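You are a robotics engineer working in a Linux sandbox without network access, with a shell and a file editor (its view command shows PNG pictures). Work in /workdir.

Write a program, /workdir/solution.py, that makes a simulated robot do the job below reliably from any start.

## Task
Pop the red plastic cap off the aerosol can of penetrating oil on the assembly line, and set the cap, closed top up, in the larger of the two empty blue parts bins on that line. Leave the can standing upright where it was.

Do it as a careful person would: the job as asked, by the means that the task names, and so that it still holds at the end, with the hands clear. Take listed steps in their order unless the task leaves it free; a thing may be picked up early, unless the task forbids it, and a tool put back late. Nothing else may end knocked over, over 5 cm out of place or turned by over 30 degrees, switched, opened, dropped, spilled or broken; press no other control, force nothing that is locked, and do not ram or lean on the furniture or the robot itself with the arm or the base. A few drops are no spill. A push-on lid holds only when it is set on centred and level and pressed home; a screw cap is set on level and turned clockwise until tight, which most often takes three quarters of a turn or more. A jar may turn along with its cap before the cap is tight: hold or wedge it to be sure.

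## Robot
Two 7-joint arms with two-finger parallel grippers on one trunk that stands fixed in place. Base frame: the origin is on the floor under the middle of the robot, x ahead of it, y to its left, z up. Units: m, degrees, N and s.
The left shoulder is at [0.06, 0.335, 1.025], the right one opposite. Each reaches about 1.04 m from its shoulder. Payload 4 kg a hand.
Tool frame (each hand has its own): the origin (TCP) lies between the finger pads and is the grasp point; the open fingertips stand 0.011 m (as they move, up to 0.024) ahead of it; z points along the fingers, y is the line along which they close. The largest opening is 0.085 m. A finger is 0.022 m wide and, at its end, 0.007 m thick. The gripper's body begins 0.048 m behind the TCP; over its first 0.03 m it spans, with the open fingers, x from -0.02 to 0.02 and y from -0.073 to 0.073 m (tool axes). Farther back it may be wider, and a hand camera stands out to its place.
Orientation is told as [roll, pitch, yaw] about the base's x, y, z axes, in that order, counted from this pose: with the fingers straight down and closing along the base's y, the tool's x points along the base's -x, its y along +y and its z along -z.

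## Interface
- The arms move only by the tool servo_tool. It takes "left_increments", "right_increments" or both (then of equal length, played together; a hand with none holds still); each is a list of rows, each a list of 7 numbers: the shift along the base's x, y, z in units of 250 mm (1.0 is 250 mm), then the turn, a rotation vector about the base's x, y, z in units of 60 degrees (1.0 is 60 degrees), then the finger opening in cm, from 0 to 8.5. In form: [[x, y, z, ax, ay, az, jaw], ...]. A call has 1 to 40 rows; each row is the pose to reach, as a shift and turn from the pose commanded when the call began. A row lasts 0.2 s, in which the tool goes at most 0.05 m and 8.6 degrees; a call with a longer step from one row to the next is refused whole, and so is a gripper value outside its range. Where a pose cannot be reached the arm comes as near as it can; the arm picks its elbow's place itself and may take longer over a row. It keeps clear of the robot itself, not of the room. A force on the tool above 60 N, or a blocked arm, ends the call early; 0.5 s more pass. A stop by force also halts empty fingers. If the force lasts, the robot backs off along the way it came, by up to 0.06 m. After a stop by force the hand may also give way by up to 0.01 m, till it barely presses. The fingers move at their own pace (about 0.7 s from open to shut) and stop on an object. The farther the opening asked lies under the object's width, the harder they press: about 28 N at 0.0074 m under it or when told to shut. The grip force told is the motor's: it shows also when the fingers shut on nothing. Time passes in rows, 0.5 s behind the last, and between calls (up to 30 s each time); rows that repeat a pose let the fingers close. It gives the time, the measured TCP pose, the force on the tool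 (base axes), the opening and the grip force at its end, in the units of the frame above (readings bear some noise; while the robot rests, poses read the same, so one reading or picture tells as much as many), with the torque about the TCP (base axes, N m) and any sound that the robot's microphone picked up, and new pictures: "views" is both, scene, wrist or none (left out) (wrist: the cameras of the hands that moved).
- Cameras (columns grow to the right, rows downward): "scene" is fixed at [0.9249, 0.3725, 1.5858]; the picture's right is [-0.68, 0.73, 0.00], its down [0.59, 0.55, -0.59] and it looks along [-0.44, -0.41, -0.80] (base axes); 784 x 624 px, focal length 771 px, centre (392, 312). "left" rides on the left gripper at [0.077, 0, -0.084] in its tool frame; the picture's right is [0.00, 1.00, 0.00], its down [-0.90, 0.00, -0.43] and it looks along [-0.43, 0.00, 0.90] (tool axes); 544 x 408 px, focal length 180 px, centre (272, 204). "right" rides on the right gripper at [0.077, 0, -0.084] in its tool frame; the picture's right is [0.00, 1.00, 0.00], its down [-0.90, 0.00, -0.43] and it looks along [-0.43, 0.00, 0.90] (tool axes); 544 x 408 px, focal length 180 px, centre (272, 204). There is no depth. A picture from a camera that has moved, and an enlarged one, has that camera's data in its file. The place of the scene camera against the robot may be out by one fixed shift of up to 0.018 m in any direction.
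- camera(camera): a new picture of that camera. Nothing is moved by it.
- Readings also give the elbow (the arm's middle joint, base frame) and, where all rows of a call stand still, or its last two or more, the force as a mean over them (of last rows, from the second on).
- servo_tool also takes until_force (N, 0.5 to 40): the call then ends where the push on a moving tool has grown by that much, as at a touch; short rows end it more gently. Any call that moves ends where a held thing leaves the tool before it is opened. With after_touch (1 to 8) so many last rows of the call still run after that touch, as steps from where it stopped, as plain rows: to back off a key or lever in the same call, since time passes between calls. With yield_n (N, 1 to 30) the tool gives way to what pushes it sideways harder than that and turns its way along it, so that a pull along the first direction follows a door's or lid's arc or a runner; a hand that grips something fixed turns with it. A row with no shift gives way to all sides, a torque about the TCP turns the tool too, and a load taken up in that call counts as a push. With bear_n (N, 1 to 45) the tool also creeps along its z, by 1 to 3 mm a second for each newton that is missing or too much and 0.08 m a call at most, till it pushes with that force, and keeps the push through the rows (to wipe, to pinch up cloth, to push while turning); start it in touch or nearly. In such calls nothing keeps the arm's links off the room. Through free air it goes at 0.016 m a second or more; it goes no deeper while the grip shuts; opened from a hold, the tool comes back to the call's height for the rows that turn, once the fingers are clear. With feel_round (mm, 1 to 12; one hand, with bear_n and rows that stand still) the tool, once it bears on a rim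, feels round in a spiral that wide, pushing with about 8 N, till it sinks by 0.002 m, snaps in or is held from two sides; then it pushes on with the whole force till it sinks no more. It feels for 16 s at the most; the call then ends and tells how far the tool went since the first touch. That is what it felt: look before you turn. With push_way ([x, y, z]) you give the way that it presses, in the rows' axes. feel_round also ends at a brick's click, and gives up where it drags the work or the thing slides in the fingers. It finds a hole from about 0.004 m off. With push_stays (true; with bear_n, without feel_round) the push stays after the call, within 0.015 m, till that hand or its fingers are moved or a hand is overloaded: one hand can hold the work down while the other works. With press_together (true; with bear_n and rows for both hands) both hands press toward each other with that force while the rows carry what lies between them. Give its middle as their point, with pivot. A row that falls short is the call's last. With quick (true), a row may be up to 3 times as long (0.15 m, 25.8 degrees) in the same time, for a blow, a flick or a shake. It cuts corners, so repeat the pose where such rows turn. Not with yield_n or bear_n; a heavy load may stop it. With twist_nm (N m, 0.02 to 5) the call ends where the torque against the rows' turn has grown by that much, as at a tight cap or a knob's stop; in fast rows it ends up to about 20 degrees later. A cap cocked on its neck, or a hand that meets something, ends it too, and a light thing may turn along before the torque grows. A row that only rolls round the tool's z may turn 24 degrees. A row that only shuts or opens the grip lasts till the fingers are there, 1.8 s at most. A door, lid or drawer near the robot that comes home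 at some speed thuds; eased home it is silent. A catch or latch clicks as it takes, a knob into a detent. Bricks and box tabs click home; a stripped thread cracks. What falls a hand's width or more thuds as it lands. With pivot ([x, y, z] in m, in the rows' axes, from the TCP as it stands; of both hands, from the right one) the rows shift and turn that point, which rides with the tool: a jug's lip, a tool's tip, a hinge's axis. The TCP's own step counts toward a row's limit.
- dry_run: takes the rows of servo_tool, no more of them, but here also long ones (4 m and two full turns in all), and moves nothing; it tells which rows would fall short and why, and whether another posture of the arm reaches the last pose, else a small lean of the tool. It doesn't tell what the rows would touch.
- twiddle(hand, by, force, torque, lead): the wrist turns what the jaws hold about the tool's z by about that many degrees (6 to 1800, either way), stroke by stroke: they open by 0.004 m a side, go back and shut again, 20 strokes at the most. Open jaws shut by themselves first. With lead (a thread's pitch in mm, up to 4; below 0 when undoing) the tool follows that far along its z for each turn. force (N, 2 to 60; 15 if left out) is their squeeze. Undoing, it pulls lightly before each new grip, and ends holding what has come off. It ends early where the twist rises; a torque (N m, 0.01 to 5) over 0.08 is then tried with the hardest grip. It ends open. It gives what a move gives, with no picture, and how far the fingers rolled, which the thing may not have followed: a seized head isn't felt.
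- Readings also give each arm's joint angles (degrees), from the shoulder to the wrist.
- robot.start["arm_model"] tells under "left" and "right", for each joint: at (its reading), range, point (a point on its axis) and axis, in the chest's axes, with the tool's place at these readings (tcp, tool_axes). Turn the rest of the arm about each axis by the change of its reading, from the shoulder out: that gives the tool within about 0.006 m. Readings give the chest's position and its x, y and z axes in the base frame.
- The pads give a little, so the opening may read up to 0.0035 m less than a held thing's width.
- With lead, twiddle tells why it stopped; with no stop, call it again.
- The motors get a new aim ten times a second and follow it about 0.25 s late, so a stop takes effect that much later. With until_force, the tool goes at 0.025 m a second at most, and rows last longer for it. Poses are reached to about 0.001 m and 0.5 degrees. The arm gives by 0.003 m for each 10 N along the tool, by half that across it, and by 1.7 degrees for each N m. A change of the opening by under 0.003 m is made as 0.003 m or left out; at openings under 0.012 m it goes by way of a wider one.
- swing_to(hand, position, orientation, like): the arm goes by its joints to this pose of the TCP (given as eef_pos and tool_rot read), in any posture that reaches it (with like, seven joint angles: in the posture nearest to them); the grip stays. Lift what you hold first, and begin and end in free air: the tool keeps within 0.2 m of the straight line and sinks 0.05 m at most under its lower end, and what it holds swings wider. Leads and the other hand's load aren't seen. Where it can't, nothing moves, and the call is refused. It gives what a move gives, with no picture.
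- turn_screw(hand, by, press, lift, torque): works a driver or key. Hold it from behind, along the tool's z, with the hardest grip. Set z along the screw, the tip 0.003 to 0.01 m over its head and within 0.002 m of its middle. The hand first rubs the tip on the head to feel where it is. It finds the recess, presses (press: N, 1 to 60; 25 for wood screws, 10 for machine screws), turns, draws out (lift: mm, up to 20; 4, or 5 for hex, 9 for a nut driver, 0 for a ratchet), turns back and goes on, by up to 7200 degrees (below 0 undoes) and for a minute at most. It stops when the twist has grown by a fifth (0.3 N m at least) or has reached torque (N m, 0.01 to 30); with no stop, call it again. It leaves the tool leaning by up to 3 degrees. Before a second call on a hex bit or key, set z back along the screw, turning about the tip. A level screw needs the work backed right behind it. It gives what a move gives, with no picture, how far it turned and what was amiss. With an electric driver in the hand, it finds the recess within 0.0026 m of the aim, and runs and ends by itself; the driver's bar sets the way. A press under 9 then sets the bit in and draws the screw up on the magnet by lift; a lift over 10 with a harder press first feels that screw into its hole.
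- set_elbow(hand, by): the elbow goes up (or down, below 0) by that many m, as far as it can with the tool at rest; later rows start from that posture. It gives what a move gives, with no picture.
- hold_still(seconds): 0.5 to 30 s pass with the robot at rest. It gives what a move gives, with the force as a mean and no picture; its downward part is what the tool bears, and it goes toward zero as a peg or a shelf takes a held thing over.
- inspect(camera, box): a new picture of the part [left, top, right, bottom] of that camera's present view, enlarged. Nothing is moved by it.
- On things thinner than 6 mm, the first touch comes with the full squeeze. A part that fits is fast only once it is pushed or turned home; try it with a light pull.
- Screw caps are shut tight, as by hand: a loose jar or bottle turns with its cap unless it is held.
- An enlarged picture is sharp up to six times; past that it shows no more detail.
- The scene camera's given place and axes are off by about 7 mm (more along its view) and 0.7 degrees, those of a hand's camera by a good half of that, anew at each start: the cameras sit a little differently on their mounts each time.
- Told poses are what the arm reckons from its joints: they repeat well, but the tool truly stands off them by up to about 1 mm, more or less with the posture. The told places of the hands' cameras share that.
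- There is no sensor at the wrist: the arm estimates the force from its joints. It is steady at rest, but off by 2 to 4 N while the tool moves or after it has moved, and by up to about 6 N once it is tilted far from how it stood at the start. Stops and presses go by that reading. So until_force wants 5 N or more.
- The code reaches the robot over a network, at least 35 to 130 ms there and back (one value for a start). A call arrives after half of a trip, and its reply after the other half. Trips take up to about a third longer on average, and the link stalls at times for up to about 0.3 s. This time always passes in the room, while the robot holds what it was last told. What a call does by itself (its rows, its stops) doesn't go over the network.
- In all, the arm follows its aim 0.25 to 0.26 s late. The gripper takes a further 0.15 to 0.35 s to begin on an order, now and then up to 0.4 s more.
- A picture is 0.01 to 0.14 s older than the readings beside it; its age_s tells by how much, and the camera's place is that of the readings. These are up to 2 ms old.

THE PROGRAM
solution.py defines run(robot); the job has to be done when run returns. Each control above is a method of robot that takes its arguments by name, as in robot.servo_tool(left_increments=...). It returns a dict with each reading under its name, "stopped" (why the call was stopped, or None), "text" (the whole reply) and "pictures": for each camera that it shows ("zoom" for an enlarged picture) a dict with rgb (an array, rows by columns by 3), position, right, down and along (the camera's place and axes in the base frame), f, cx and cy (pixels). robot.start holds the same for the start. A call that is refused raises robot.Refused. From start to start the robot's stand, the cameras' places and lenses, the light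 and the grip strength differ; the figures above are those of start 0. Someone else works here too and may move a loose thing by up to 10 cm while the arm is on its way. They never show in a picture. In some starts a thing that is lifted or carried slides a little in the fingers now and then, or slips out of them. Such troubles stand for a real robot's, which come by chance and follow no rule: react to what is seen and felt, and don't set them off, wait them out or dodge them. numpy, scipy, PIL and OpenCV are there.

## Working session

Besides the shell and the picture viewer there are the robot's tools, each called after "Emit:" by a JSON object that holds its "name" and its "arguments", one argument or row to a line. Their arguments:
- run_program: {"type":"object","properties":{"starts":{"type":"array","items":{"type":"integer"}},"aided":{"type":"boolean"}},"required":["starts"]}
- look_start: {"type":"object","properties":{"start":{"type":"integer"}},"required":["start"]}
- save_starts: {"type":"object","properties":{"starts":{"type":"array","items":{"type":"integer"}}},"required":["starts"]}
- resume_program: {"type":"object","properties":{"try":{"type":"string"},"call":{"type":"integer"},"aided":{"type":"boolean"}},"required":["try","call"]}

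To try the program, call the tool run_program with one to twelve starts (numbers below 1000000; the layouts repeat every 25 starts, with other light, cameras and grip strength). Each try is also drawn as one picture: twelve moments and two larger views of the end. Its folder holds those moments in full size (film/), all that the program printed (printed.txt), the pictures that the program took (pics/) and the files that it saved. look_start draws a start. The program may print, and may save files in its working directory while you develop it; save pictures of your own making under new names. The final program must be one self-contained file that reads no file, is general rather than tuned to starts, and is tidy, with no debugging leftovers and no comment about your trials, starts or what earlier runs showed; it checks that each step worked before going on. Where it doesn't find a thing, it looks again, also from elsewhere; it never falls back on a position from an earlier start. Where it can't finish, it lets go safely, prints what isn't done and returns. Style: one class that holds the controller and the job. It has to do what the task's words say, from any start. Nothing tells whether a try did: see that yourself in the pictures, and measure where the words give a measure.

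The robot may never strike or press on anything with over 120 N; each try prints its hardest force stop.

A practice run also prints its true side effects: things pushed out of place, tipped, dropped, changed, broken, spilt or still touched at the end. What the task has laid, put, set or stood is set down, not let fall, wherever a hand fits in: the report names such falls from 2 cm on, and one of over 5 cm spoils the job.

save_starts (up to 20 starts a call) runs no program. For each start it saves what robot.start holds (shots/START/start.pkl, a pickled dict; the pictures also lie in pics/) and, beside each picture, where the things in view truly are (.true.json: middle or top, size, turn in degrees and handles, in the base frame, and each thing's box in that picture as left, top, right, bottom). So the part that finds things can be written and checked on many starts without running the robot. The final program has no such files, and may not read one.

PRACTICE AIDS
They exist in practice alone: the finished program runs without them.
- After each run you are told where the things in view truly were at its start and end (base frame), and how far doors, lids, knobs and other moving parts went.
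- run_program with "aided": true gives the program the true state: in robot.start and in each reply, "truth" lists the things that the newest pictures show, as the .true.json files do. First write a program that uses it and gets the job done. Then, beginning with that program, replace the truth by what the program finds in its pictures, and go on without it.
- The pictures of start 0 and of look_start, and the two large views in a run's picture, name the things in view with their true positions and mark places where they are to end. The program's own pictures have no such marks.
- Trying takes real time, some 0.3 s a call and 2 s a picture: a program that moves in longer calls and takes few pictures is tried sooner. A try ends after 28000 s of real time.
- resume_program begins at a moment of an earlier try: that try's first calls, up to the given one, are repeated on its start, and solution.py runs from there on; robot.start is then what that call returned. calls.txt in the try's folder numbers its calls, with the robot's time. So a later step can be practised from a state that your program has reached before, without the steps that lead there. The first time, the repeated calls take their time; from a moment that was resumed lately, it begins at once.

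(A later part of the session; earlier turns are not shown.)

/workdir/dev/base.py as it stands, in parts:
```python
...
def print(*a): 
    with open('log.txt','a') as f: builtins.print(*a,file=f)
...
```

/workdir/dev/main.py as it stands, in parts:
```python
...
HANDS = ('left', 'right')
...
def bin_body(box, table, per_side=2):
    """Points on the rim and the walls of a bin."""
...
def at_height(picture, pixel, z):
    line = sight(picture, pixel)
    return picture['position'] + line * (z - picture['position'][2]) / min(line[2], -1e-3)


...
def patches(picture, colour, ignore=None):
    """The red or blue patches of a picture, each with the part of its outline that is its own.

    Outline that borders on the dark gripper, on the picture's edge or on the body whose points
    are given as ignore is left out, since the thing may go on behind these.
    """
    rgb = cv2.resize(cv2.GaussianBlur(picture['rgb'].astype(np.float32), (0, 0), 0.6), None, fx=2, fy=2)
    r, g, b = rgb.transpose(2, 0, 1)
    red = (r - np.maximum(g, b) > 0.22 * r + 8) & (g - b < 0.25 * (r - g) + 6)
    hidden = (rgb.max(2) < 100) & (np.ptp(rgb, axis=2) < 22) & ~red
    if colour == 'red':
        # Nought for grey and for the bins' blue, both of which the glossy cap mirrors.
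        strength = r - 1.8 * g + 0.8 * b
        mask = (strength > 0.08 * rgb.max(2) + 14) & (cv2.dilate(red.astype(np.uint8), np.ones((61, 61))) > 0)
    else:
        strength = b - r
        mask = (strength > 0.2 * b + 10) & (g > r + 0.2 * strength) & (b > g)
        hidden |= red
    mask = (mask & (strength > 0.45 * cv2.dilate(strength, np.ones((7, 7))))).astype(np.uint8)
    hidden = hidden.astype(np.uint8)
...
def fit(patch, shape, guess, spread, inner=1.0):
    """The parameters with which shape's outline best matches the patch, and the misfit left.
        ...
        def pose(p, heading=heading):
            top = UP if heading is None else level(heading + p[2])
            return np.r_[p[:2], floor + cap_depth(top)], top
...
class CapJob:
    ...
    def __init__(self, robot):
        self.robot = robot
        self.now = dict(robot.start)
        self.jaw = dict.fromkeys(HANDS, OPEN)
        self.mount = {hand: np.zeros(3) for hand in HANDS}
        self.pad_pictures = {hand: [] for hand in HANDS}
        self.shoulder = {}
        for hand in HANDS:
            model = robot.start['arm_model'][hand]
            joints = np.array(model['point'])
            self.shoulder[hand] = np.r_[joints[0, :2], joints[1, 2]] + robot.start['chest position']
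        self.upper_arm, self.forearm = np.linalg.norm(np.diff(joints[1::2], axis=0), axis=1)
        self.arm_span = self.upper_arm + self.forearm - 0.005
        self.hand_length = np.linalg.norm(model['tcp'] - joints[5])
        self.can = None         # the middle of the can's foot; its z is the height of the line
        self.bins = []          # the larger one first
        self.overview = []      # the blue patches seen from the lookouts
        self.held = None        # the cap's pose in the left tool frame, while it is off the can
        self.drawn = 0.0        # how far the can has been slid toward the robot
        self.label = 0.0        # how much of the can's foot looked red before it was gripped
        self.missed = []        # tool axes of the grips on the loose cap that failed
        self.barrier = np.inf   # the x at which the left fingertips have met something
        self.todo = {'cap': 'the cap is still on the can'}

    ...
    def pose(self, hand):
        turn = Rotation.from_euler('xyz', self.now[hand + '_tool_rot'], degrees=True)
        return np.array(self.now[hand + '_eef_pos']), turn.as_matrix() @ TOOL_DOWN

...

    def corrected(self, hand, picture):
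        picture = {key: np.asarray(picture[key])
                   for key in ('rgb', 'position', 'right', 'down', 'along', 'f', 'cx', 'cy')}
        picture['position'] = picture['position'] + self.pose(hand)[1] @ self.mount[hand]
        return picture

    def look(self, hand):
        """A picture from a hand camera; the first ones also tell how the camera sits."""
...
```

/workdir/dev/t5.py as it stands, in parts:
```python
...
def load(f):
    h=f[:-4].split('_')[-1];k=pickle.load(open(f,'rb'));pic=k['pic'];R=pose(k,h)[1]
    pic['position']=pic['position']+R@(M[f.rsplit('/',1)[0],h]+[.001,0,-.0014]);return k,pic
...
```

Emit:
{"name": "run_program", "arguments": {
  "starts": [212,213,214,215,216,217,218,219,220,221,222,223]
}}

```text
start 212: the program ran to its end; ended at 76 s after 48 calls; force stops 0; side effects: none; picture: runs/037_start212/film.png
truly, at the start (base frame, m): penetrating oil can middle [0.94, 0.09, 0.861], turned 0.0 degrees
truly, at the end (base frame, m): penetrating oil can middle [0.943, 0.09, 0.861], turned 0.0 degrees; parts bin middle [1.0, 0.409, 0.817], turned 0.0 degrees; lid middle [1.0, 0.409, 0.806], turned 19.0 degrees; pump body middle [1.218, 0.321, 0.907], turned -93.0 degrees; pump body middle [1.214, 0.571, 0.907], turned -93.0 degrees; assembly line stop button middle [0.665, -0.49, 0.765], slid to 0.0 (shut 0.0, open 0.01)
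truly, parts that move: assembly line stop button slides from 0 (shut) to 10 (open) mm: 0 at the start, 0 to 0 on the way, 0 at the end
Done: the cap stands closed top up in the larger bin, and the can where it was.

start 213: the program ran to its end; ended at 75 s after 45 calls; force stops 0; side effects: none; picture: runs/037_start213/film.png
truly, at the start (base frame, m): penetrating oil can middle [0.89, 0.09, 0.861], turned 0.0 degrees
truly, at the end (base frame, m): penetrating oil can middle [0.893, 0.09, 0.861], turned -1.0 degrees; parts bin middle [0.95, 0.409, 0.817], turned 0.0 degrees; lid middle [0.949, 0.409, 0.806], turned 20.0 degrees; pump body middle [1.168, 0.321, 0.907], turned -93.0 degrees; pump body middle [1.164, 0.571, 0.907], turned -93.0 degrees
truly, parts that move: assembly line stop button slides from 0 (shut) to 10 (open) mm: 0 at the start, 0 to 0 on the way, 0 at the end
Done: the cap stands closed top up in the larger bin, and the can where it was.

start 214: the program ran to its end; ended at 82 s after 50 calls; force stops 0; side effects: none; picture: runs/037_start214/film.png
truly, at the start (base frame, m): penetrating oil can middle [0.94, 0.09, 0.861], turned 0.0 degrees
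truly, at the end (base frame, m): penetrating oil can middle [0.942, 0.09, 0.861], turned -1.0 degrees; parts bin middle [1.0, 0.409, 0.817], turned 0.0 degrees; lid middle [1.0, 0.408, 0.806], turned 19.0 degrees; pump body middle [1.218, 0.321, 0.907], turned -93.0 degrees; pump body middle [1.214, 0.571, 0.907], turned -93.0 degrees; assembly line stop button middle [0.665, -0.49, 0.765], slid to 0.0 (shut 0.0, open 0.01)
truly, parts that move: marking machine head slides from -7 (shut) to 22 (open) mm: 0 at the start, 0 to 0 on the way, 0 at the end; assembly line stop button slides from 0 (shut) to 10 (open) mm: 0 at the start, 0 to 0 on the way, 0 at the end
Done: the cap stands closed top up in the larger bin, and the can where it was.

start 215: the program ran to its end; ended at 74 s after 45 calls; force stops 0; side effects: none; picture: runs/037_start215/film.png
truly, at the start (base frame, m): penetrating oil can middle [0.89, 0.09, 0.861], turned 0.0 degrees
truly, at the end (base frame, m): penetrating oil can middle [0.892, 0.091, 0.861], turned 0.0 degrees; parts bin middle [0.95, 0.409, 0.817], turned 0.0 degrees; lid middle [0.941, 0.409, 0.806], turned 18.0 degrees; pump body middle [1.168, 0.321, 0.907], turned -93.0 degrees; pump body middle [1.164, 0.571, 0.907], turned -93.0 degrees
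truly, parts that move: assembly line stop button slides from 0 (shut) to 10 (open) mm: 0 at the start, 0 to 0 on the way, 0 at the end
Done: the cap stands closed top up in the larger bin, and the can where it was.

start 216: the program ran to its end; ended at 80 s after 46 calls; force stops 0; side effects: none; picture: runs/037_start216/film.png
truly, at the start (base frame, m): penetrating oil can middle [0.94, 0.09, 0.861], turned 0.0 degrees
truly, at the end (base frame, m): penetrating oil can middle [0.941, 0.089, 0.861], turned 0.0 degrees; parts bin middle [1.0, 0.409, 0.817], turned 0.0 degrees; lid middle [0.999, 0.409, 0.806], turned 20.0 degrees; pump body middle [1.218, 0.321, 0.907], turned -93.0 degrees; pump body middle [1.214, 0.571, 0.907], turned -93.0 degrees; assembly line stop button middle [0.665, -0.49, 0.765], slid to 0.0 (shut 0.0, open 0.01)
truly, parts that move: marking machine head slides from -7 (shut) to 22 (open) mm: 0 at the start, 0 to 0 on the way, 0 at the end; assembly line stop button slides from 0 (shut) to 10 (open) mm: 0 at the start, 0 to 0 on the way, 0 at the end
Done: the cap stands closed top up in the larger bin, and the can where it was.

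start 217: the program ran to its end; ended at 82 s after 48 calls; force stops 0; side effects: none; picture: runs/037_start217/film.png
truly, at the start (base frame, m): penetrating oil can middle [0.89, 0.09, 0.861], turned 0.0 degrees
truly, at the end (base frame, m): penetrating oil can middle [0.893, 0.089, 0.861], turned -1.0 degrees; parts bin middle [0.95, 0.409, 0.817], turned 0.0 degrees; lid middle [0.945, 0.408, 0.806], turned 16.0 degrees; pump body middle [1.168, 0.321, 0.907], turned -93.0 degrees; pump body middle [1.164, 0.571, 0.907], turned -93.0 degrees
truly, parts that move: assembly line stop button slides from 0 (shut) to 10 (open) mm: 0 at the start, 0 to 0 on the way, 0 at the end
Done: the cap stands closed top up in the larger bin, and the can where it was.

start 218: the program ran to its end; ended at 112 s after 70 calls; force stops 0; side effects: none; picture: runs/037_start218/film.png
truly, at the start (base frame, m): penetrating oil can middle [0.94, 0.09, 0.861], turned 0.0 degrees
truly, at the end (base frame, m): penetrating oil can middle [0.942, 0.09, 0.861], turned -1.0 degrees; parts bin middle [1.0, 0.409, 0.817], turned 0.0 degrees; lid middle [1.004, 0.409, 0.806], turned 17.0 degrees; pump body middle [1.218, 0.321, 0.907], turned -93.0 degrees; pump body middle [1.214, 0.571, 0.907], turned -93.0 degrees; assembly line stop button middle [0.665, -0.49, 0.765], slid to 0.0 (shut 0.0, open 0.01)
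truly, parts that move: assembly line stop button slides from 0 (shut) to 10 (open) mm: 0 at the start, 0 to 0 on the way, 0 at the end
Done: the cap stands closed top up in the larger bin, and the can where it was.

start 219: the program ran to its end; ended at 77 s after 46 calls; force stops 0; side effects: none; picture: runs/037_start219/film.png
truly, at the start (base frame, m): penetrating oil can middle [0.89, 0.09, 0.861], turned 0.0 degrees
truly, at the end (base frame, m): penetrating oil can middle [0.893, 0.089, 0.861], turned -1.0 degrees; parts bin middle [0.95, 0.409, 0.817], turned 0.0 degrees; lid middle [0.943, 0.409, 0.806], turned 16.0 degrees; pump body middle [1.168, 0.321, 0.907], turned -93.0 degrees; pump body middle [1.164, 0.571, 0.907], turned -93.0 degrees
truly, parts that move: assembly line stop button slides from 0 (shut) to 10 (open) mm: 0 at the start, 0 to 0 on the way, 0 at the end
Done: the cap stands closed top up in the larger bin, and the can where it was.

start 220: the program ran to its end; ended at 77 s after 46 calls; force stops 0; side effects: none; picture: runs/037_start220/film.png
truly, at the start (base frame, m): penetrating oil can middle [0.94, 0.09, 0.861], turned 0.0 degrees
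truly, at the end (base frame, m): penetrating oil can middle [0.941, 0.091, 0.861], turned 0.0 degrees; parts bin middle [1.0, 0.409, 0.817], turned 0.0 degrees; lid middle [0.997, 0.408, 0.806], turned 20.0 degrees; pump body middle [1.218, 0.321, 0.907], turned -93.0 degrees; pump body middle [1.214, 0.571, 0.907], turned -93.0 degrees; assembly line stop button middle [0.665, -0.49, 0.765], slid to 0.0 (shut 0.0, open 0.01)
truly, parts that move: assembly line stop button slides from 0 (shut) to 10 (open) mm: 0 at the start, 0 to 0 on the way, 0 at the end
Done: the cap stands closed top up in the larger bin, and the can where it was.

start 221: the program ran to its end; ended at 80 s after 48 calls; force stops 0; side effects: none; picture: runs/037_start221/film.png
truly, at the start (base frame, m): penetrating oil can middle [0.89, 0.09, 0.861], turned 0.0 degrees; marking machine head middle [0.465, 0.699, 0.972], slid to 0.0 (shut -0.007, open 0.022)
truly, at the end (base frame, m): penetrating oil can middle [0.892, 0.09, 0.861], turned -1.0 degrees; parts bin middle [0.95, 0.409, 0.817], turned 0.0 degrees; lid middle [0.947, 0.409, 0.806], turned 21.0 degrees; pump body middle [1.168, 0.321, 0.907], turned -93.0 degrees; pump body middle [1.164, 0.571, 0.907], turned -93.0 degrees; assembly line stop button middle [0.615, -0.49, 0.765], slid to 0.0 (shut 0.0, open 0.01)
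truly, parts that move: marking machine head slides from -7 (shut) to 22 (open) mm: 0 at the start, 0 to 0 on the way, 0 at the end; assembly line stop button slides from 0 (shut) to 10 (open) mm: 0 at the start, 0 to 0 on the way, 0 at the end
Done: the cap stands closed top up in the larger bin, and the can where it was.

start 222: the program ran to its end; ended at 572 s after 250 calls; force stops 0; side effects: none; picture: runs/037_start222/film.png
truly, at the start (base frame, m): penetrating oil can middle [0.89, 0.09, 0.861], turned 0.0 degrees; marking machine head middle [0.465, 0.699, 0.972], slid to 0.0 (shut -0.007, open 0.022)
truly, at the end (base frame, m): penetrating oil can middle [0.893, 0.09, 0.861], turned -1.0 degrees; lid middle [0.868, 0.206, 0.813], turned -5.0 degrees; parts bin middle [0.95, 0.409, 0.817], turned 0.0 degrees; assembly line stop button middle [0.615, -0.49, 0.765], slid to 0.0 (shut 0.0, open 0.01); pump body middle [1.154, 0.071, 0.907], turned -93.0 degrees; pump body middle [1.168, 0.321, 0.907], turned -93.0 degrees
truly, parts that move: marking machine head slides from -7 (shut) to 22 (open) mm: 0 at the start, 0 to 0 on the way, 0 at the end; assembly line stop button slides from 0 (shut) to 10 (open) mm: 0 at the start, 0 to 0 on the way, 0 at the end
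Not done: the cap is off the can but not set in the bin; the tries are used up.

start 223: the program ran to its end; ended at 78 s after 47 calls; force stops 0; side effects: none; picture: runs/037_start223/film.png
truly, at the start (base frame, m): penetrating oil can middle [0.89, 0.09, 0.861], turned 0.0 degrees
truly, at the end (base frame, m): penetrating oil can middle [0.892, 0.09, 0.861], turned -1.0 degrees; parts bin middle [0.95, 0.409, 0.817], turned 0.0 degrees; lid middle [0.947, 0.408, 0.806], turned 17.0 degrees; pump body middle [1.168, 0.321, 0.907], turned -93.0 degrees; pump body middle [1.164, 0.571, 0.907], turned -93.0 degrees
truly, parts that move: assembly line stop button slides from 0 (shut) to 10 (open) mm: 0 at the start, 0 to 0 on the way, 0 at the end
Done: the cap stands closed top up in the larger bin, and the can where it was.
```

View /workdir/runs/037_start222/film.png

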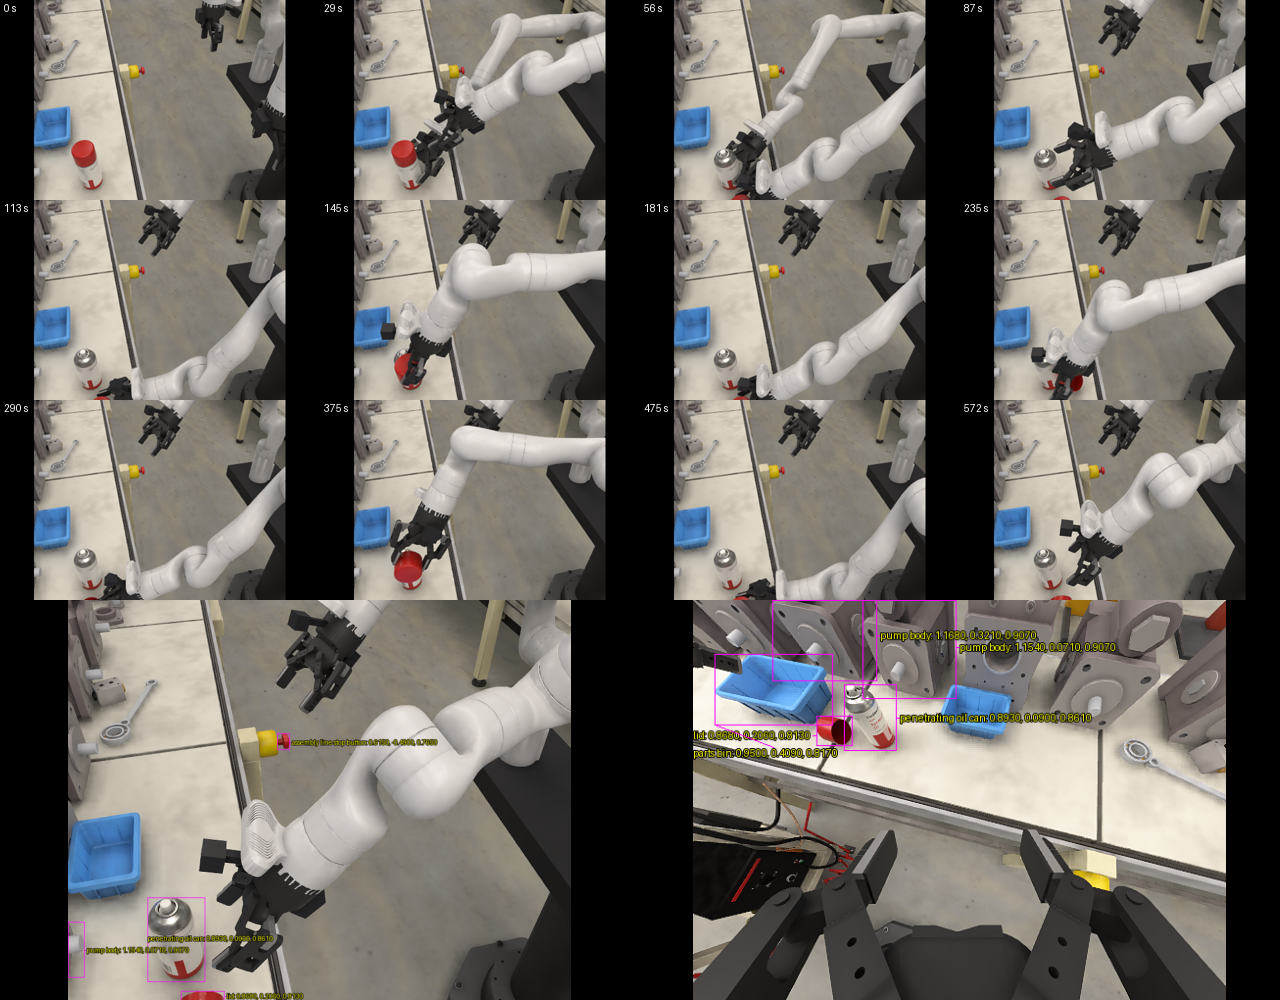

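```bash
cd /workdir; ls runs/037_start222 runs/037_start222/pics | head -80; cut -c1-200 runs/037_start222/calls.txt | sed -n 20,110p
```

```text
runs/037_start222:
calls.txt
film
film.png
pics
printed.txt
solution.py

runs/037_start222/pics:
000_left.json
000_left.png
000_right.json
000_right.png
000_scene.json
000_scene.png
005_left.json
005_left.png
006_right.json
006_right.png
007_left.json
007_left.png
008_right.json
008_right.png
011_left.json
011_left.png
012_right.json
012_right.png
013_right.json
013_right.png
015_left.json
015_left.png
016_right.json
016_right.png
019_left.json
019_left.png
024_left.json
024_left.png
026_left.json
026_left.png
028_left.json
028_left.png
034_left.json
034_left.png
049_right.json
049_right.png
052_left.json
052_left.png
055_left.json
055_left.png
056_zoom.json
056_zoom.png
061_left.json
061_left.png
075_left.json
075_left.png
078_left.json
078_left.png
080_zoom.json
080_zoom.png
085_left.json
085_left.png
098_left.json
098_left.png
101_left.json
101_left.png
102_zoom.json
102_zoom.png
106_left.json
106_left.png
119_left.json
119_left.png
122_left.json
122_left.png
123_zoom.json
123_zoom.png
127_left.json
127_left.png
138_left.json
138_left.png
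141_left.json
20 36.4 s servo_tool
21 36.5 s camera
22 37.4 s servo_tool
23 37.5 s camera
24 39.5 s servo_tool
25 42.0 s servo_tool
26 43.8 s servo_tool
27 45.9 s servo_tool
28 45.9 s camera
29 50.2 s servo_tool
30 53.1 s servo_tool
31 55.7 s servo_tool
32 57.7 s servo_tool
33 59.5 s servo_tool
34 61.2 s servo_tool
35 63.0 s servo_tool
36 64.3 s servo_tool
37 66.2 s servo_tool
38 68.6 s servo_tool
39 68.6 s camera
40 72.6 s servo_tool
41 72.6 s camera
42 75.3 s servo_tool
43 76.4 s servo_tool
44 76.5 s camera
45 77.3 s inspect
46 86.9 s servo_tool
47 94.0 s servo_tool
48 94.1 s camera
49 97.3 s servo_tool
50 99.0 s servo_tool
51 100.8 s servo_tool
52 103.1 s servo_tool
53 104.0 s servo_tool
54 106.1 s servo_tool
55 108.7 s servo_tool
56 110.8 s servo_tool
57 112.7 s servo_tool
58 114.5 s servo_tool
59 114.5 s camera
60 117.2 s servo_tool
61 118.6 s servo_tool
62 118.7 s camera
63 119.5 s inspect
64 129.1 s servo_tool
65 136.1 s servo_tool
66 136.2 s camera
67 139.3 s servo_tool
68 141.3 s servo_tool
69 142.9 s servo_tool
70 145.0 s servo_tool
71 145.8 s servo_tool
72 147.9 s servo_tool
73 150.5 s servo_tool
74 152.7 s servo_tool
75 154.4 s servo_tool
76 156.2 s servo_tool
77 156.2 s camera
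78 159.2 s servo_tool
79 160.4 s servo_tool
80 160.5 s camera
81 161.4 s inspect
82 170.8 s servo_tool
83 177.8 s servo_tool
84 177.8 s camera
85 181.3 s servo_tool
86 183.2 s servo_tool
87 184.8 s servo_tool
88 186.9 s servo_tool
89 187.7 s servo_tool
90 189.8 s servo_tool
91 192.7 s servo_tool
92 193.2 s servo_tool
93 195.5 s servo_tool
94 197.3 s servo_tool
95 197.3 s camera
96 199.8 s servo_tool
97 201.3 s servo_tool
98 201.3 s camera
99 202.2 s inspect
100 211.1 s servo_tool
101 217.9 s servo_tool
102 218.0 s camera
103 221.2 s servo_tool
104 223.1 s servo_tool
105 224.9 s servo_tool
106 227.0 s servo_tool
107 228.0 s servo_tool
108 230.7 s servo_tool
109 233.1 s servo_tool
110 235.0 s servo_tool
```

```bash
cd /workdir; python - <<'E'
import glob
from PIL import Image, ImageDraw
fs=sorted(glob.glob('runs/037_start222/pics/*_zoom.png'))
print(len(fs))
W=300
sheet=Image.new('RGB',(W*5,W*((len(fs)+4)//5)))
for i,f in enumerate(fs):
    im=Image.open(f).convert('RGB'); im.thumbnail((W,W)); ImageDraw.Draw(im).text((3,3),f.split('/')[-1],fill='yellow'); sheet.paste(im,(W*(i%5),W*(i//5)))
sheet.save('dev/z222.png')
E
cat dev/summ.py; ls dev
```

```text
14
import sys,re,ast
for d in sys.argv[1:]:
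    L=open(d+'/log.txt').read().split('\n');print('==',d[5:],open(d+'/printed.txt').read().strip().split('\n')[-1][:8]);lid='';on=False;line=''
    for l in L:
        m=re.search(r"\('lid', (\[[^]]*\], [-\d.]+, [-\d.]+)\)",l)
        if m: lid=m.group(1).replace(' ','')
        if l.startswith('work_cap_loose'): on=True
        if not on: continue
        def r3(s): return re.sub(r'(\d\.\d{3})\d',r'\1',s).replace(', ',',').replace("'",'')
        if l.startswith('find_cap'): print(line);line=' found '+r3(l.split('-> ')[1].rsplit(' (',1)[0])+' true '+lid
        elif l.startswith("pick_up ['list"): line+='\n   grip '+l.split('-> ')[1][:5]
        elif l.startswith('pick_up'):
            g=ast.literal_eval(l[8:l.index(' -> ')])[0];line+=f"\n   grip c{g[0]:.0f} {g[2][2:-1]} w{g[3]} o{g[4]} d{sum(x*x for x in g[5])**.5:.3f} "+l.split('-> ')[1][:5]
        elif l.startswith('plan_regrip') and 'None' not in l: line+=' >'+re.findall(r"R\(([^)]*)\)",l)[-1]
        elif l.startswith('lower'): line+=' low '+l.split('-> ')[1].split()[0]+' '+lid
        elif l.startswith('feel_to'):
            v=float(l.split('-> ')[1].split()[0])
            if v>0.004: line+=f' short{v:.3f}'
        elif 'left the tool' in l: line+=' SLIP'
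        elif 'stopped in' in l and 'tool changed' not in l: line+=' STOP '+l[l.index('stopped in'):][:60]
        elif l.startswith('DROP'): line+=l[:9]
    print(line)
base.py
capdata.pkl
cover.py
drop1.py
drop2.py
drop3.py
drop4.py
elb.py
exp1.py
exp2.py
exp3.py
exp4.py
exp5.py
exph.py
g.png
geo.py
hard.py
hard2.py
m.png
main.py
main_v1.py
main_v2.py
main_v3.py
mk.sh
mont.py
mount.pkl
moved.py
o.png
pops.py
summ.py
summ.sh
t1.py
t10.py
t11.py
t12.py
t13.py
t2.py
t3.py
t4.py
t5.py
t6.py
t7.py
t8.py
t9.py
trace.py
view.py
vis.py
z222.png
```

View /workdir/dev/z222.png

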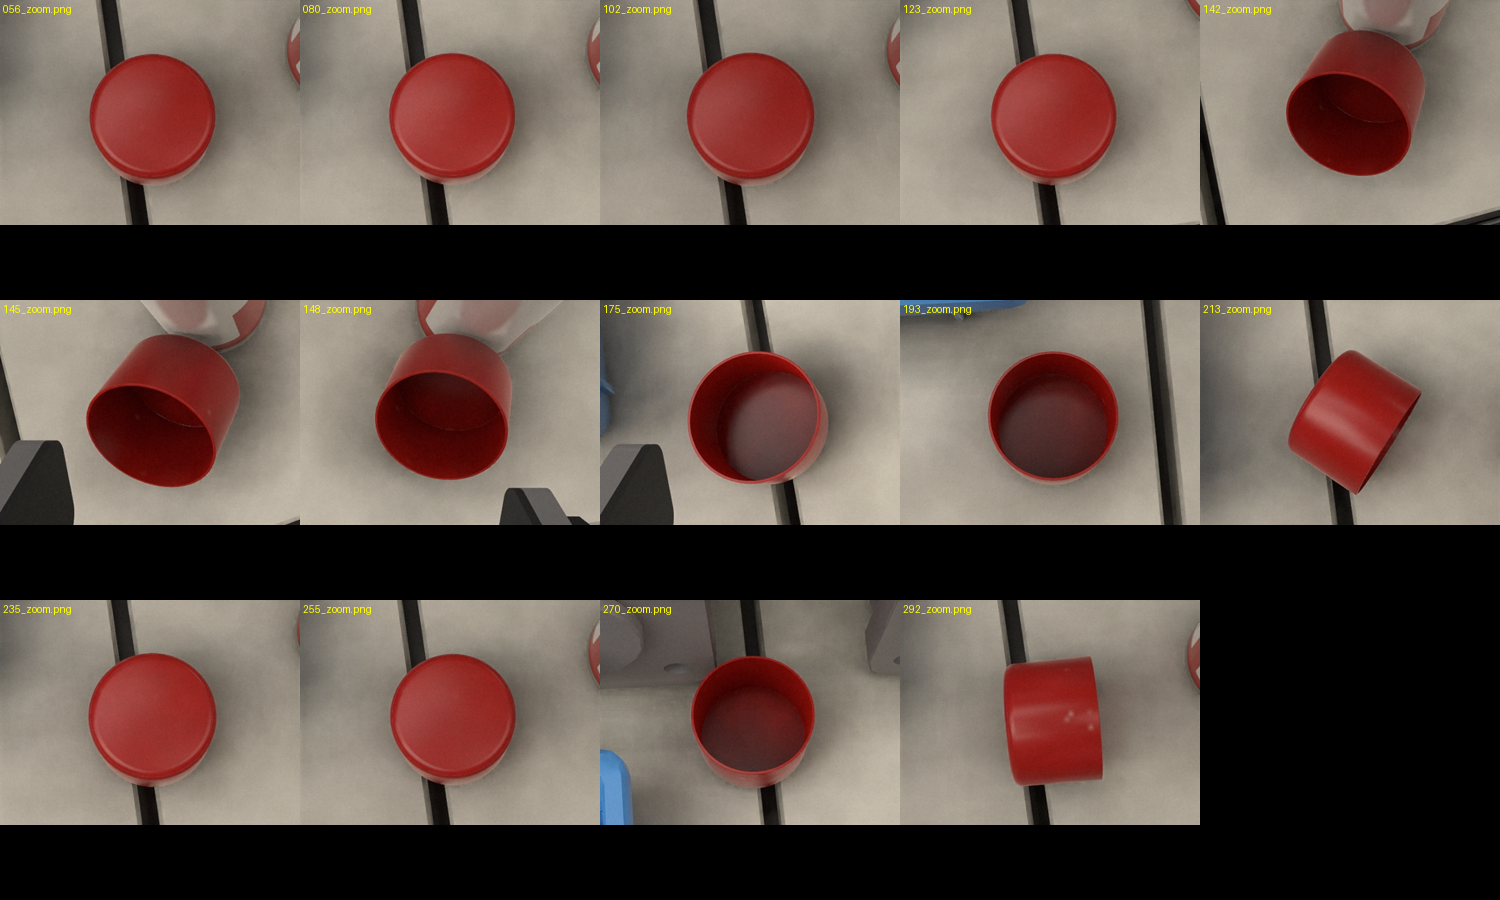

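```bash
cd /workdir; cat dev/main.py dev/trace.py > solution.py; cat >> solution.py <<'E'

class Job(CapJob):
    def recover(self,*a): raise RuntimeError('stop here')
E
```

```text
(no output)
```

Emit:
{"name": "run_program", "arguments": {
  "starts": [222,218],
  "aided": true
}}

```text
start 222: the program ran to its end; ended at 75 s after 44 calls; force stops 0; side effects: none; picture: runs/038_start222/film.png
truly, at the start (base frame, m): penetrating oil can middle [0.89, 0.09, 0.861], turned 0.0 degrees; marking machine head middle [0.465, 0.699, 0.972], slid to 0.0 (shut -0.007, open 0.022)
truly, at the end (base frame, m): penetrating oil can middle [0.892, 0.091, 0.861], turned -1.0 degrees; lid middle [0.867, 0.205, 0.803], turned 7.0 degrees; parts bin middle [0.95, 0.409, 0.817], turned 0.0 degrees; assembly line stop button middle [0.615, -0.49, 0.765], slid to 0.0 (shut 0.0, open 0.01); pump body middle [1.154, 0.071, 0.907], turned -93.0 degrees; pump body middle [1.168, 0.321, 0.907], turned -93.0 degrees
truly, parts that move: marking machine head slides from -7 (shut) to 22 (open) mm: 0 at the start, 0 to 0 on the way, 0 at the end; assembly line stop button slides from 0 (shut) to 10 (open) mm: 0 at the start, 0 to 0 on the way, 0 at the end
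Not done: the cap is off the can but not set in the bin; stop here.

start 218: the program ran to its end; ended at 110 s after 68 calls; force stops 0; side effects: none; picture: runs/038_start218/film.png
truly, at the start (base frame, m): penetrating oil can middle [0.94, 0.09, 0.861], turned 0.0 degrees
truly, at the end (base frame, m): penetrating oil can middle [0.941, 0.091, 0.861], turned 0.0 degrees; parts bin middle [1.0, 0.409, 0.817], turned 0.0 degrees; lid middle [1.001, 0.409, 0.806], turned 18.0 degrees; pump body middle [1.218, 0.321, 0.907], turned -93.0 degrees; pump body middle [1.214, 0.571, 0.907], turned -93.0 degrees; assembly line stop button middle [0.665, -0.49, 0.765], slid to 0.0 (shut 0.0, open 0.01)
truly, parts that move: assembly line stop button slides from 0 (shut) to 10 (open) mm: 0 at the start, 0 to 0 on the way, 0 at the end
Done: the cap stands closed top up in the larger bin, and the can where it was.
```

```bash
cd /workdir; grep -E "find_bins|track_bin|plan_bin|track_can|track_held|work_cap" runs/038_start222/log.txt | cut -c1-260; echo; grep -E "find_bins|work_cap|track_can" runs/038_start218/log.txt | cut -c1-220; ls runs/038_start222/*.pkl | tr '\n' ' '; cat dev/view.py
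```

```text
track_can [['left', 'right']] -> 0.0 (1.7s) [0.8925, 0.0934, 0.7768]
find_bins [] -> None (0.4s) [[1.1213, -0.1464, -0.4234, 0.3389, 0.1754, 0.0669], [0.9519, 0.4097, 0.0566, 0.1573, 0.2389, 0.0776]]
track_can [['left', 'right']] -> 0.0044 (1.7s) [0.8897, 0.0901, 0.7795]
track_can [['left', 'right']] -> 0.0005 (0.5s) [0.8897, 0.0906, 0.7798]
track_can [['left']] -> 0.0007 (0.2s) [0.8902, 0.0903, 0.7782]
track_can [['left']] -> 0.0018 (0.2s) [0.8917, 0.0912, 0.7781]
track_can [['left']] -> 0.0004 (0.2s) [0.8915, 0.0909, 0.7797]
track_can [['left']] -> 0.0001 (0.2s) [0.8913, 0.0909, 0.7794]
find_bins [] -> None (0.3s) [[1.1182, -0.1468, -0.4269, 0.3367, 0.1743, 0.0666], [0.9498, 0.4088, 0.0561, 0.1563, 0.2374, 0.0773]]
work_cap_loose [] -> True (0.0s)
track_held_cap ['{..}'] -> None (0.2s) [[-0.0119, -0.0002, 0.0098], [0.7649, 0.0011, -0.6441]]
track_bin ['{..}'] -> None (0.2s) [[1.1182, -0.1468, -0.4269, 0.3367, 0.1743, 0.0666], [0.9498, 0.4088, 0.0561, 0.1563, 0.2374, 0.0773]]
plan_bin_poses [[-0.0119, -0.0002, 0.0098], [0.7649, 0.0011, -0.6441]] -> [] (0.0s)
track_bin ['{..}'] -> 0.0155 (0.2s) [[1.1209, -0.1315, -1.7505, 0.3367, 0.1743, 0.0666], [0.9498, 0.4088, 0.0561, 0.1563, 0.2374, 0.0773]]

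track_can [['left', 'right']] -> 0.0 (1.6s) [0.9421, 0.0912, 0.7748]
find_bins [] -> None (0.1s) [[0.999, 0.4104, 0.2225, 0.1547, 0.2377, 0.0787], [1.0666, -0.1472, 0.9557, 0.1203, 0.1689, 0.0654]]
track_can [['left', 'right']] -> 0.0035 (1.5s) [0.9388, 0.09, 0.7783]
track_can [['left', 'right']] -> 0.0006 (0.5s) [0.9385, 0.0906, 0.7784]
track_can [['left']] -> 0.0009 (0.2s) [0.9394, 0.0907, 0.7777]
track_can [['left']] -> 0.0018 (0.2s) [0.9411, 0.0914, 0.7784]
track_can [['left']] -> 0.0006 (0.3s) [0.9407, 0.091, 0.7798]
find_bins [] -> None (0.1s) [[0.9943, 0.4087, 0.2246, 0.1528, 0.2347, 0.078], [1.0611, -0.1479, 0.9472, 0.1189, 0.1668, 0.0648]]
work_cap_loose [] -> False (0.1s)
track_can [['left']] -> 0.0011 (0.2s) [0.8901, 0.092, 0.7787]
track_can [['left']] -> 0.0004 (0.2s) [0.8902, 0.0915, 0.7797]
find_bins [] -> None (0.1s) [[0.9945, 0.4087, 0.2245, 0.1528, 0.2348, 0.078], [1.0613, -0.1479, 0.9472, 0.1189, 0.1669, 0.0648]]
work_cap_loose [] -> True (0.0s)
runs/038_start222/001_left.pkl runs/038_start222/002_right.pkl runs/038_start222/003_left.pkl runs/038_start222/004_right.pkl runs/038_start222/005_left.pkl runs/038_start222/006_right.pkl runs/038_start222/007_right.pkl runs/038_start222/008_left.pkl runs/038_start222/009_right.pkl runs/038_start222/010_left.pkl runs/038_start222/011_left.pkl runs/038_start222/012_left.pkl runs/038_start222/013_left.pkl runs/038_start222/014_left.pkl runs/038_start222/015_right.pkl runs/038_start222/016_left.pkl runs/038_start222/017_left.pkl runs/038_start222/018_zoom.pkl import sys,pickle,numpy as np
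from PIL import Image
out,cols=sys.argv[1],int(sys.argv[2]);ims=[pickle.load(open(f,'rb'))['pic']['rgb'] for f in sys.argv[3:]]
h,w=ims[0].shape[:2];rows=-(-len(ims)//cols)
M=Image.new('RGB',(w*cols,h*rows))
for i,a in enumerate(ims): M.paste(Image.fromarray(a).resize((w,h)),(w*(i%cols),h*(i//cols)))
M.save(out)
```

```bash
cd /workdir; cat > dev/showblue.py <<'E'
import sys,pickle,numpy as np,cv2
sys.path.insert(0,'dev')
from main import *
from PIL import Image
ims=[]
for f in sys.argv[2:]:
    d=pickle.load(open(f,'rb'));pic=d['pic'];im=cv2.resize(pic['rgb'],None,fx=2,fy=2,interpolation=cv2.INTER_CUBIC)
    for p in patches(pic,'blue')[:5]:
        for q in p['outline']: cv2.circle(im,tuple((2*q).astype(int)),1,(255,255,0),-1)
        print(f,round(p['area']),p['middle'].round(),round(p['whole'],2),round(p['filled'],2))
    ims.append(im[:450])
Image.fromarray(np.vstack(ims)).save(sys.argv[1])
E
python dev/showblue.py dev/o.png runs/038_start222/003_left.pkl runs/038_start222/004_right.pkl
```

```text
runs/038_start222/003_left.pkl 6125 [217. 133.] 0.64 1.0
runs/038_start222/003_left.pkl 3115 [430. 117.] 0.32 1.0
runs/038_start222/004_right.pkl 6115 [90. 85.] 0.54 1.0
runs/038_start222/004_right.pkl 4882 [295.  93.] 0.42 1.0
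runs/038_start222/004_right.pkl 167 [45. 39.] 0.92 1.0
runs/038_start222/004_right.pkl 110 [409. 107.] 0.95 1.0
```

View /workdir/dev/o.png

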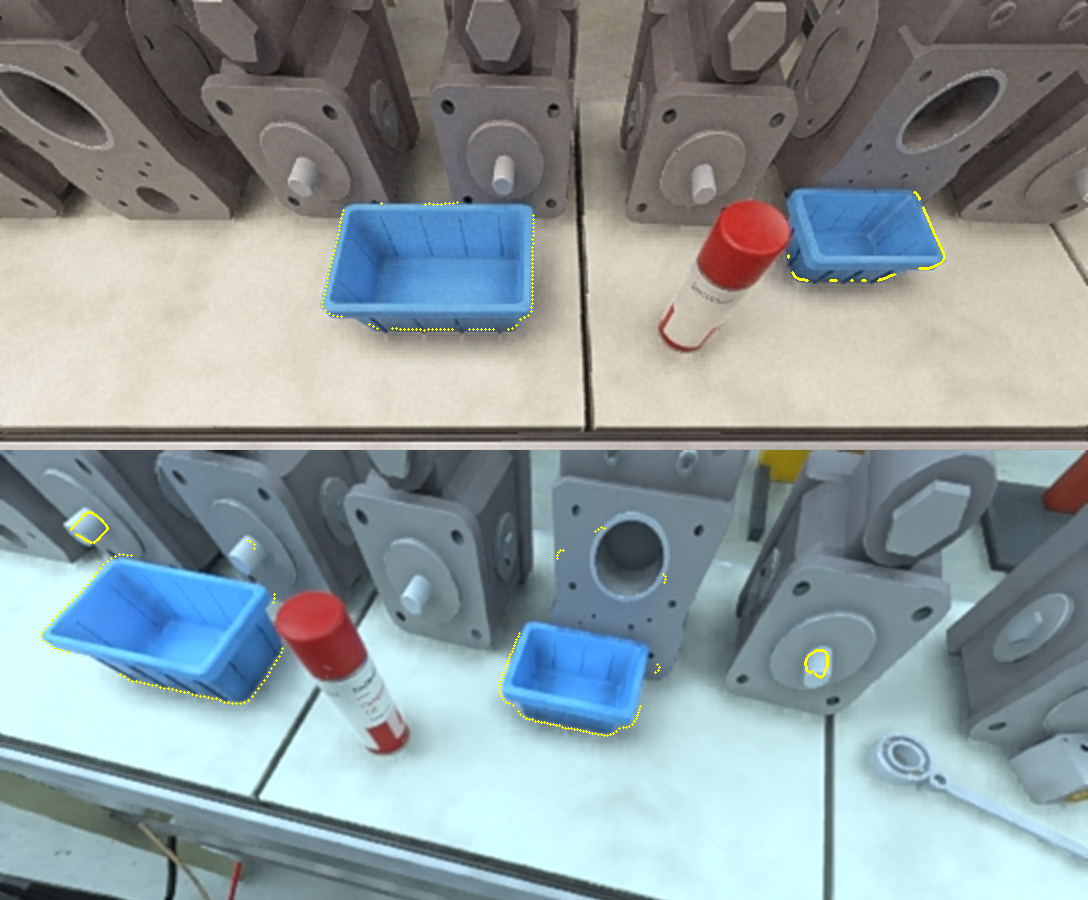

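```bash
cd /workdir; cat > dev/collect.py <<'E'
"""Collect the first lookout pictures of every start run so far."""
import glob,json,pickle,re,os,numpy as np
from PIL import Image
data={}
for d in sorted(glob.glob('runs/*_start*'),reverse=True):
    s=int(d.split('start')[1])
    if s in data: continue
    got={}
    for f in sorted(glob.glob(d+'/pics/00[1-9]_*.json')):
        j=json.load(open(f));cam=f.split('_')[-1][:-5]
        if cam in('left','right'): got.setdefault(cam,[]).append((f,j))
    if all(len(got.get(c,[]))>=2 for c in('left','right')): data[s]=got
print(len(data));print(next(iter(data.values()))['left'][0])
E
python dev/collect.py; ls shots | wc -l; df -h /workdir | tail -1; nproc
```

```text
66
('runs/038_start222/pics/005_left.json', {'position': [0.6343, 0.2803, 1.1943], 'right': [-0.0003, -1.0, -0.0004], 'down': [-0.9432, 0.0004, -0.3324], 'along': [0.3324, 0.0003, -0.9432], 'f': 180.2, 'cx': 272.0, 'cy': 204.0, 'age_s': 0.038})
25
/dev/vda        252G  4.9G   77G   6% /
2
```

```bash
cd /workdir; cat > dev/collect.py <<'E'
"""Collect the first lookout pictures of every start run so far."""
import glob,json,pickle,re,os,numpy as np
from PIL import Image
data={}
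for d in sorted(glob.glob('runs/*_start*'),reverse=True):
    s=int(d.split('start')[1])
    if s in data: continue
    got={}
    for f in sorted(glob.glob(d+'/pics/00[0-9]_*.json')):
        j=json.load(open(f));cam=f.split('_')[-1][:-5]
        if cam in('left','right'):
            p={k:np.array(v) for k,v in j.items()};p['rgb']=np.array(Image.open(f[:-4]+'png').convert('RGB'))
            got.setdefault(cam,[]).append(p)
    if all(len(got.get(c,[]))>=3 and abs(got[c][1]['position'][0]-0.634)<0.02 and abs(got[c][2]['position'][0]-0.634)<0.02 for c in('left','right')): data[s]={c:got[c][:3] for c in got}
pickle.dump(data,open('dev/lookouts.pkl','wb'))
print(len(data),sorted(data))
rows=[]
for s in data:
    for c in data[s]:
        r=[]
        for p in data[s][c][:2]:
            a=p['rgb'].reshape(-1,3).astype(float);a=a[(a.max(1)<250)&(a.min(1)>25)]
            r+=[*np.median(a/a[:,1:2],0)[[0,2]],np.median(p['rgb']),np.percentile(p['rgb'],90)]
        rows.append([s,c=='right',*r])
rows=np.array(rows);np.set_printoptions(precision=3,suppress=True,linewidth=150)
print(np.percentile(rows[:,2:],[0,5,25,50,75,95,100],axis=0))
print(rows[np.argsort(rows[:,7]/rows[:,6])][[0,1,2,3,-4,-3,-2,-1]])
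print(rows[np.argsort(rows[:,9])][[0,1,2,3,-4,-3,-2,-1]])
E
python dev/collect.py
```

```text
57 [0, 1, 2, 3, 4, 5, 6, 7, 8, 9, 10, 11, 12, 13, 14, 15, 16, 17, 18, 19, 20, 21, 22, 23, 26, 29, 32, 35, 37, 39, 41, 43, 45, 200, 201, 202, 203, 204, 205, 206, 207, 208, 209, 210, 211, 212, 213, 214, 215, 216, 217, 218, 219, 220, 221, 222, 223]
[[  0.837   0.855  64.    145.      0.84    0.87   85.    163.   ]
 [  0.962   0.869  78.65  167.      0.963   0.887 106.65  198.3  ]
 [  1.012   0.903  94.5   182.25    1.013   0.917 121.    219.25 ]
 [  1.034   0.926 106.    201.      1.036   0.937 126.5   233.   ]
 [  1.055   0.951 119.75  212.75    1.055   0.96  135.    244.   ]
 [  1.103   0.984 137.35  224.7     1.103   0.993 149.7   254.35 ]
 [  1.165   1.034 149.    253.      1.167   1.059 166.    255.   ]]
[[210.      0.      1.165   0.902  79.    170.      1.167   0.901  91.    175.   ]
 [200.      1.      1.128   0.872 123.    219.      1.127   0.894 122.    225.   ]
 [200.      0.      1.116   0.868 110.    222.      1.119   0.887 141.    253.   ]
 [ 43.      1.      1.102   0.865 100.    184.      1.104   0.877 138.    252.   ]
 [  2.      0.      0.944   0.981 113.    213.      0.947   1.    153.    255.   ]
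 [ 14.      1.      0.951   1.    123.    181.      0.951   1.008 129.    234.   ]
 [ 10.      0.      0.92    1.006 102.    191.      0.921   1.007 112.    210.   ]
 [222.      1.      0.837   1.034 103.    175.      0.84    1.059 125.    240.   ]]
[[219.      0.      1.029   0.919  75.    180.      1.03    0.917  85.    163.   ]
 [210.      0.      1.165   0.902  79.    170.      1.167   0.901  91.    175.   ]
 [ 22.      0.      1.074   0.915  64.    145.      1.071   0.925  99.    184.   ]
 [ 10.      1.      1.014   0.968 103.    167.      1.015   0.972  99.    192.   ]
 [216.      1.      1.046   0.892 144.    215.      1.048   0.908 155.    255.   ]
 [  2.      0.      0.944   0.981 113.    213.      0.947   1.    153.    255.   ]
 [  9.      0.      1.041   0.901  91.    220.      1.043   0.916 151.    255.   ]
 [207.      1.      0.98    0.962 141.    215.      0.983   0.978 163.    255.   ]]
```

```bash
cd /workdir; python - <<'E'
s=open('dev/main.py').read()
s=s.replace("""    hidden = (rgb.max(2) < 100) & (np.ptp(rgb, axis=2) < 22) & ~red
""","""    hidden = (rgb.max(2) < 100) & (np.ptp(rgb, axis=2) < 22) & ~red
    hidden[:max(int(2 * picture['cy']), 0)] = False     # the fingers stay below the camera's axis
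""")
s=s.replace("""        self.pad_pictures = {hand: [] for hand in HANDS}
""","""        self.pad_pictures = {hand: [] for hand in HANDS}
        self.gain = {}
""")
s=s.replace("""    def corrected(self, hand, picture):
        picture = {""","""    def corrected(self, hand, picture):
        \"\"\"The picture with its camera's true place, and balanced so that the first view is mid grey.\"\"\"
        picture = {""")
s=s.replace("""        picture['position'] = picture['position'] + self.pose(hand)[1] @ self.mount[hand]
""","""        picture['position'] = picture['position'] + self.pose(hand)[1] @ self.mount[hand]
        gain = self.gain.setdefault(hand, 125 / np.median(picture['rgb'], (0, 1)))
        picture['rgb'] = np.minimum(picture['rgb'] * gain, 255 * gain.min()).astype(np.float32)
""")
open('dev/main.py','w').write(s)
E
cat > dev/evalbins.py <<'E'
import sys,pickle,importlib,numpy as np
sys.path.insert(0,'dev')
M=importlib.import_module(sys.argv[1]);bal=sys.argv[2]=='1';res=np.array(eval(sys.argv[3])) if len(sys.argv)>3 else np.ones(3)
data=pickle.load(open('dev/lookouts.pkl','rb'))
def canx(s):
    s%=25
    return 0.84 if s in(0,3,6,9) else 0.94 if s in (1,4,7,10,12,14,16,18,20) else 0.89
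rows={}
for s in sorted(data):
    for c in('left','right'):
        p=dict(data[s][c][2]);g=125/np.median(data[s][c][1]['rgb'],(0,1))
        if bal: p['rgb']=(np.minimum(p['rgb']*g,255*g.min())*res).astype(np.float32)
        got=set()
        for pa in M.patches(p,'blue')[:5]:
            mid=M.at_height(p,pa['middle'],0.82)
            box,mis=M.fit(pa,lambda b:M.bin_body(b,0.78),[*mid[:2],0,0.15,0.2,0.07],[0.1,0.1,60,0.1,0.1,0.01])
            k='big' if np.linalg.norm(mid[:2]-[canx(s)+0.06,0.409])<0.1 else 'small' if np.linalg.norm(mid[:2]-[canx(s)+0.125,-0.148])<0.1 else 'other'
            if k in got: k='other'
            got.add(k);rows.setdefault((c,k),[]).append([s,box[0]-canx(s),*box[1:],mis,pa['whole'],pa['filled'],pa['area']])
np.set_printoptions(precision=3,suppress=True,linewidth=170)
for k in sorted(rows):
    r=np.array(rows[k]);print(k,len(r));print(np.percentile(r[:,1:],[0,50,100],axis=0))
E
(python dev/evalbins.py main_v3 0 > /tmp/a.txt &  python dev/evalbins.py main 1 > /tmp/b.txt; wait); cat /tmp/a.txt; echo NEW; cat /tmp/b.txt
```

```text
('left', 'big') 57
[[   0.047    0.4     -0.176    0.151    0.229    0.067    0.002    0.291    1.    5635.125]
 [   0.059    0.407    0.277    0.156    0.236    0.077    0.003    0.847    1.    6124.625]
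 [   0.073    0.416    0.945    0.167    0.244    0.081    0.009    0.923    1.    6906.875]]
('left', 'small') 57
[[   0.112   -0.156   -2.486    0.117    0.152    0.058    0.003    0.142    1.    2952.5  ]
 [   0.122   -0.138   -0.816    0.121    0.163    0.064    0.004    0.722    1.    3218.125]
 [   0.14    -0.117   -0.033    0.146    0.192    0.067    0.008    0.783    1.    3555.75 ]]
('right', 'big') 57
[[   0.046    0.382   -1.804    0.151    0.216    0.07     0.002    0.222    1.    4772.5  ]
 [   0.06     0.408   -0.324    0.156    0.234    0.076    0.004    0.693    1.    5312.375]
 [   0.082    0.43     1.879    0.213    0.245    0.089    0.011    0.803    1.    6115.25 ]]
('right', 'other') 2
[[   0.122   -0.501 -217.575    0.024    0.138    0.066    0.108    0.925    1.     109.75 ]
 [   0.226    0.067  -77.316    0.088    0.154    0.067    0.191    0.936    1.     138.25 ]
 [   0.331    0.635   62.943    0.153    0.171    0.068    0.274    0.947    1.     166.75 ]]
('right', 'small') 57
[[   0.108   -0.157   -0.7      0.115    0.164    0.062    0.003    0.279    1.    2674.   ]
 [   0.121   -0.146    0.153    0.12     0.167    0.064    0.005    0.912    1.    2895.5  ]
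 [   0.227   -0.14     0.946    0.336    0.175    0.067    0.011    1.       1.    4882.125]]
NEW
('left', 'big') 57
[[   0.047    0.4     -0.223    0.152    0.229    0.076    0.002    0.866    1.    5736.75 ]
 [   0.058    0.407    0.337    0.157    0.236    0.078    0.003    0.947    1.    6163.25 ]
 [   0.073    0.415    0.909    0.164    0.244    0.08     0.004    0.978    1.    6956.25 ]]
('left', 'small') 57
[[   0.113   -0.156   -1.868    0.119    0.156    0.063    0.004    0.807    1.    3027.25 ]
 [   0.121   -0.138   -0.481    0.122    0.163    0.064    0.005    0.836    1.    3234.75 ]
 [   0.139   -0.121    0.444    0.127    0.17     0.067    0.006    0.864    1.    3570.75 ]]
('right', 'big') 57
[[   0.045    0.382   -1.288    0.154    0.224    0.075    0.002    0.729    0.998 4900.125]
 [   0.059    0.406   -0.049    0.157    0.233    0.077    0.003    0.852    1.    5386.   ]
 [   0.073    0.428    1.083    0.163    0.244    0.081    0.005    0.891    1.    5974.5  ]]
('right', 'small') 57
[[   0.108   -0.157   -0.592    0.117    0.164    0.063    0.003    0.954    1.    2706.625]
 [   0.121   -0.146    0.133    0.121    0.168    0.065    0.005    0.975    1.    2940.25 ]
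 [   0.134   -0.14     0.985    0.126    0.176    0.067    0.006    0.998    1.    3312.875]]
```

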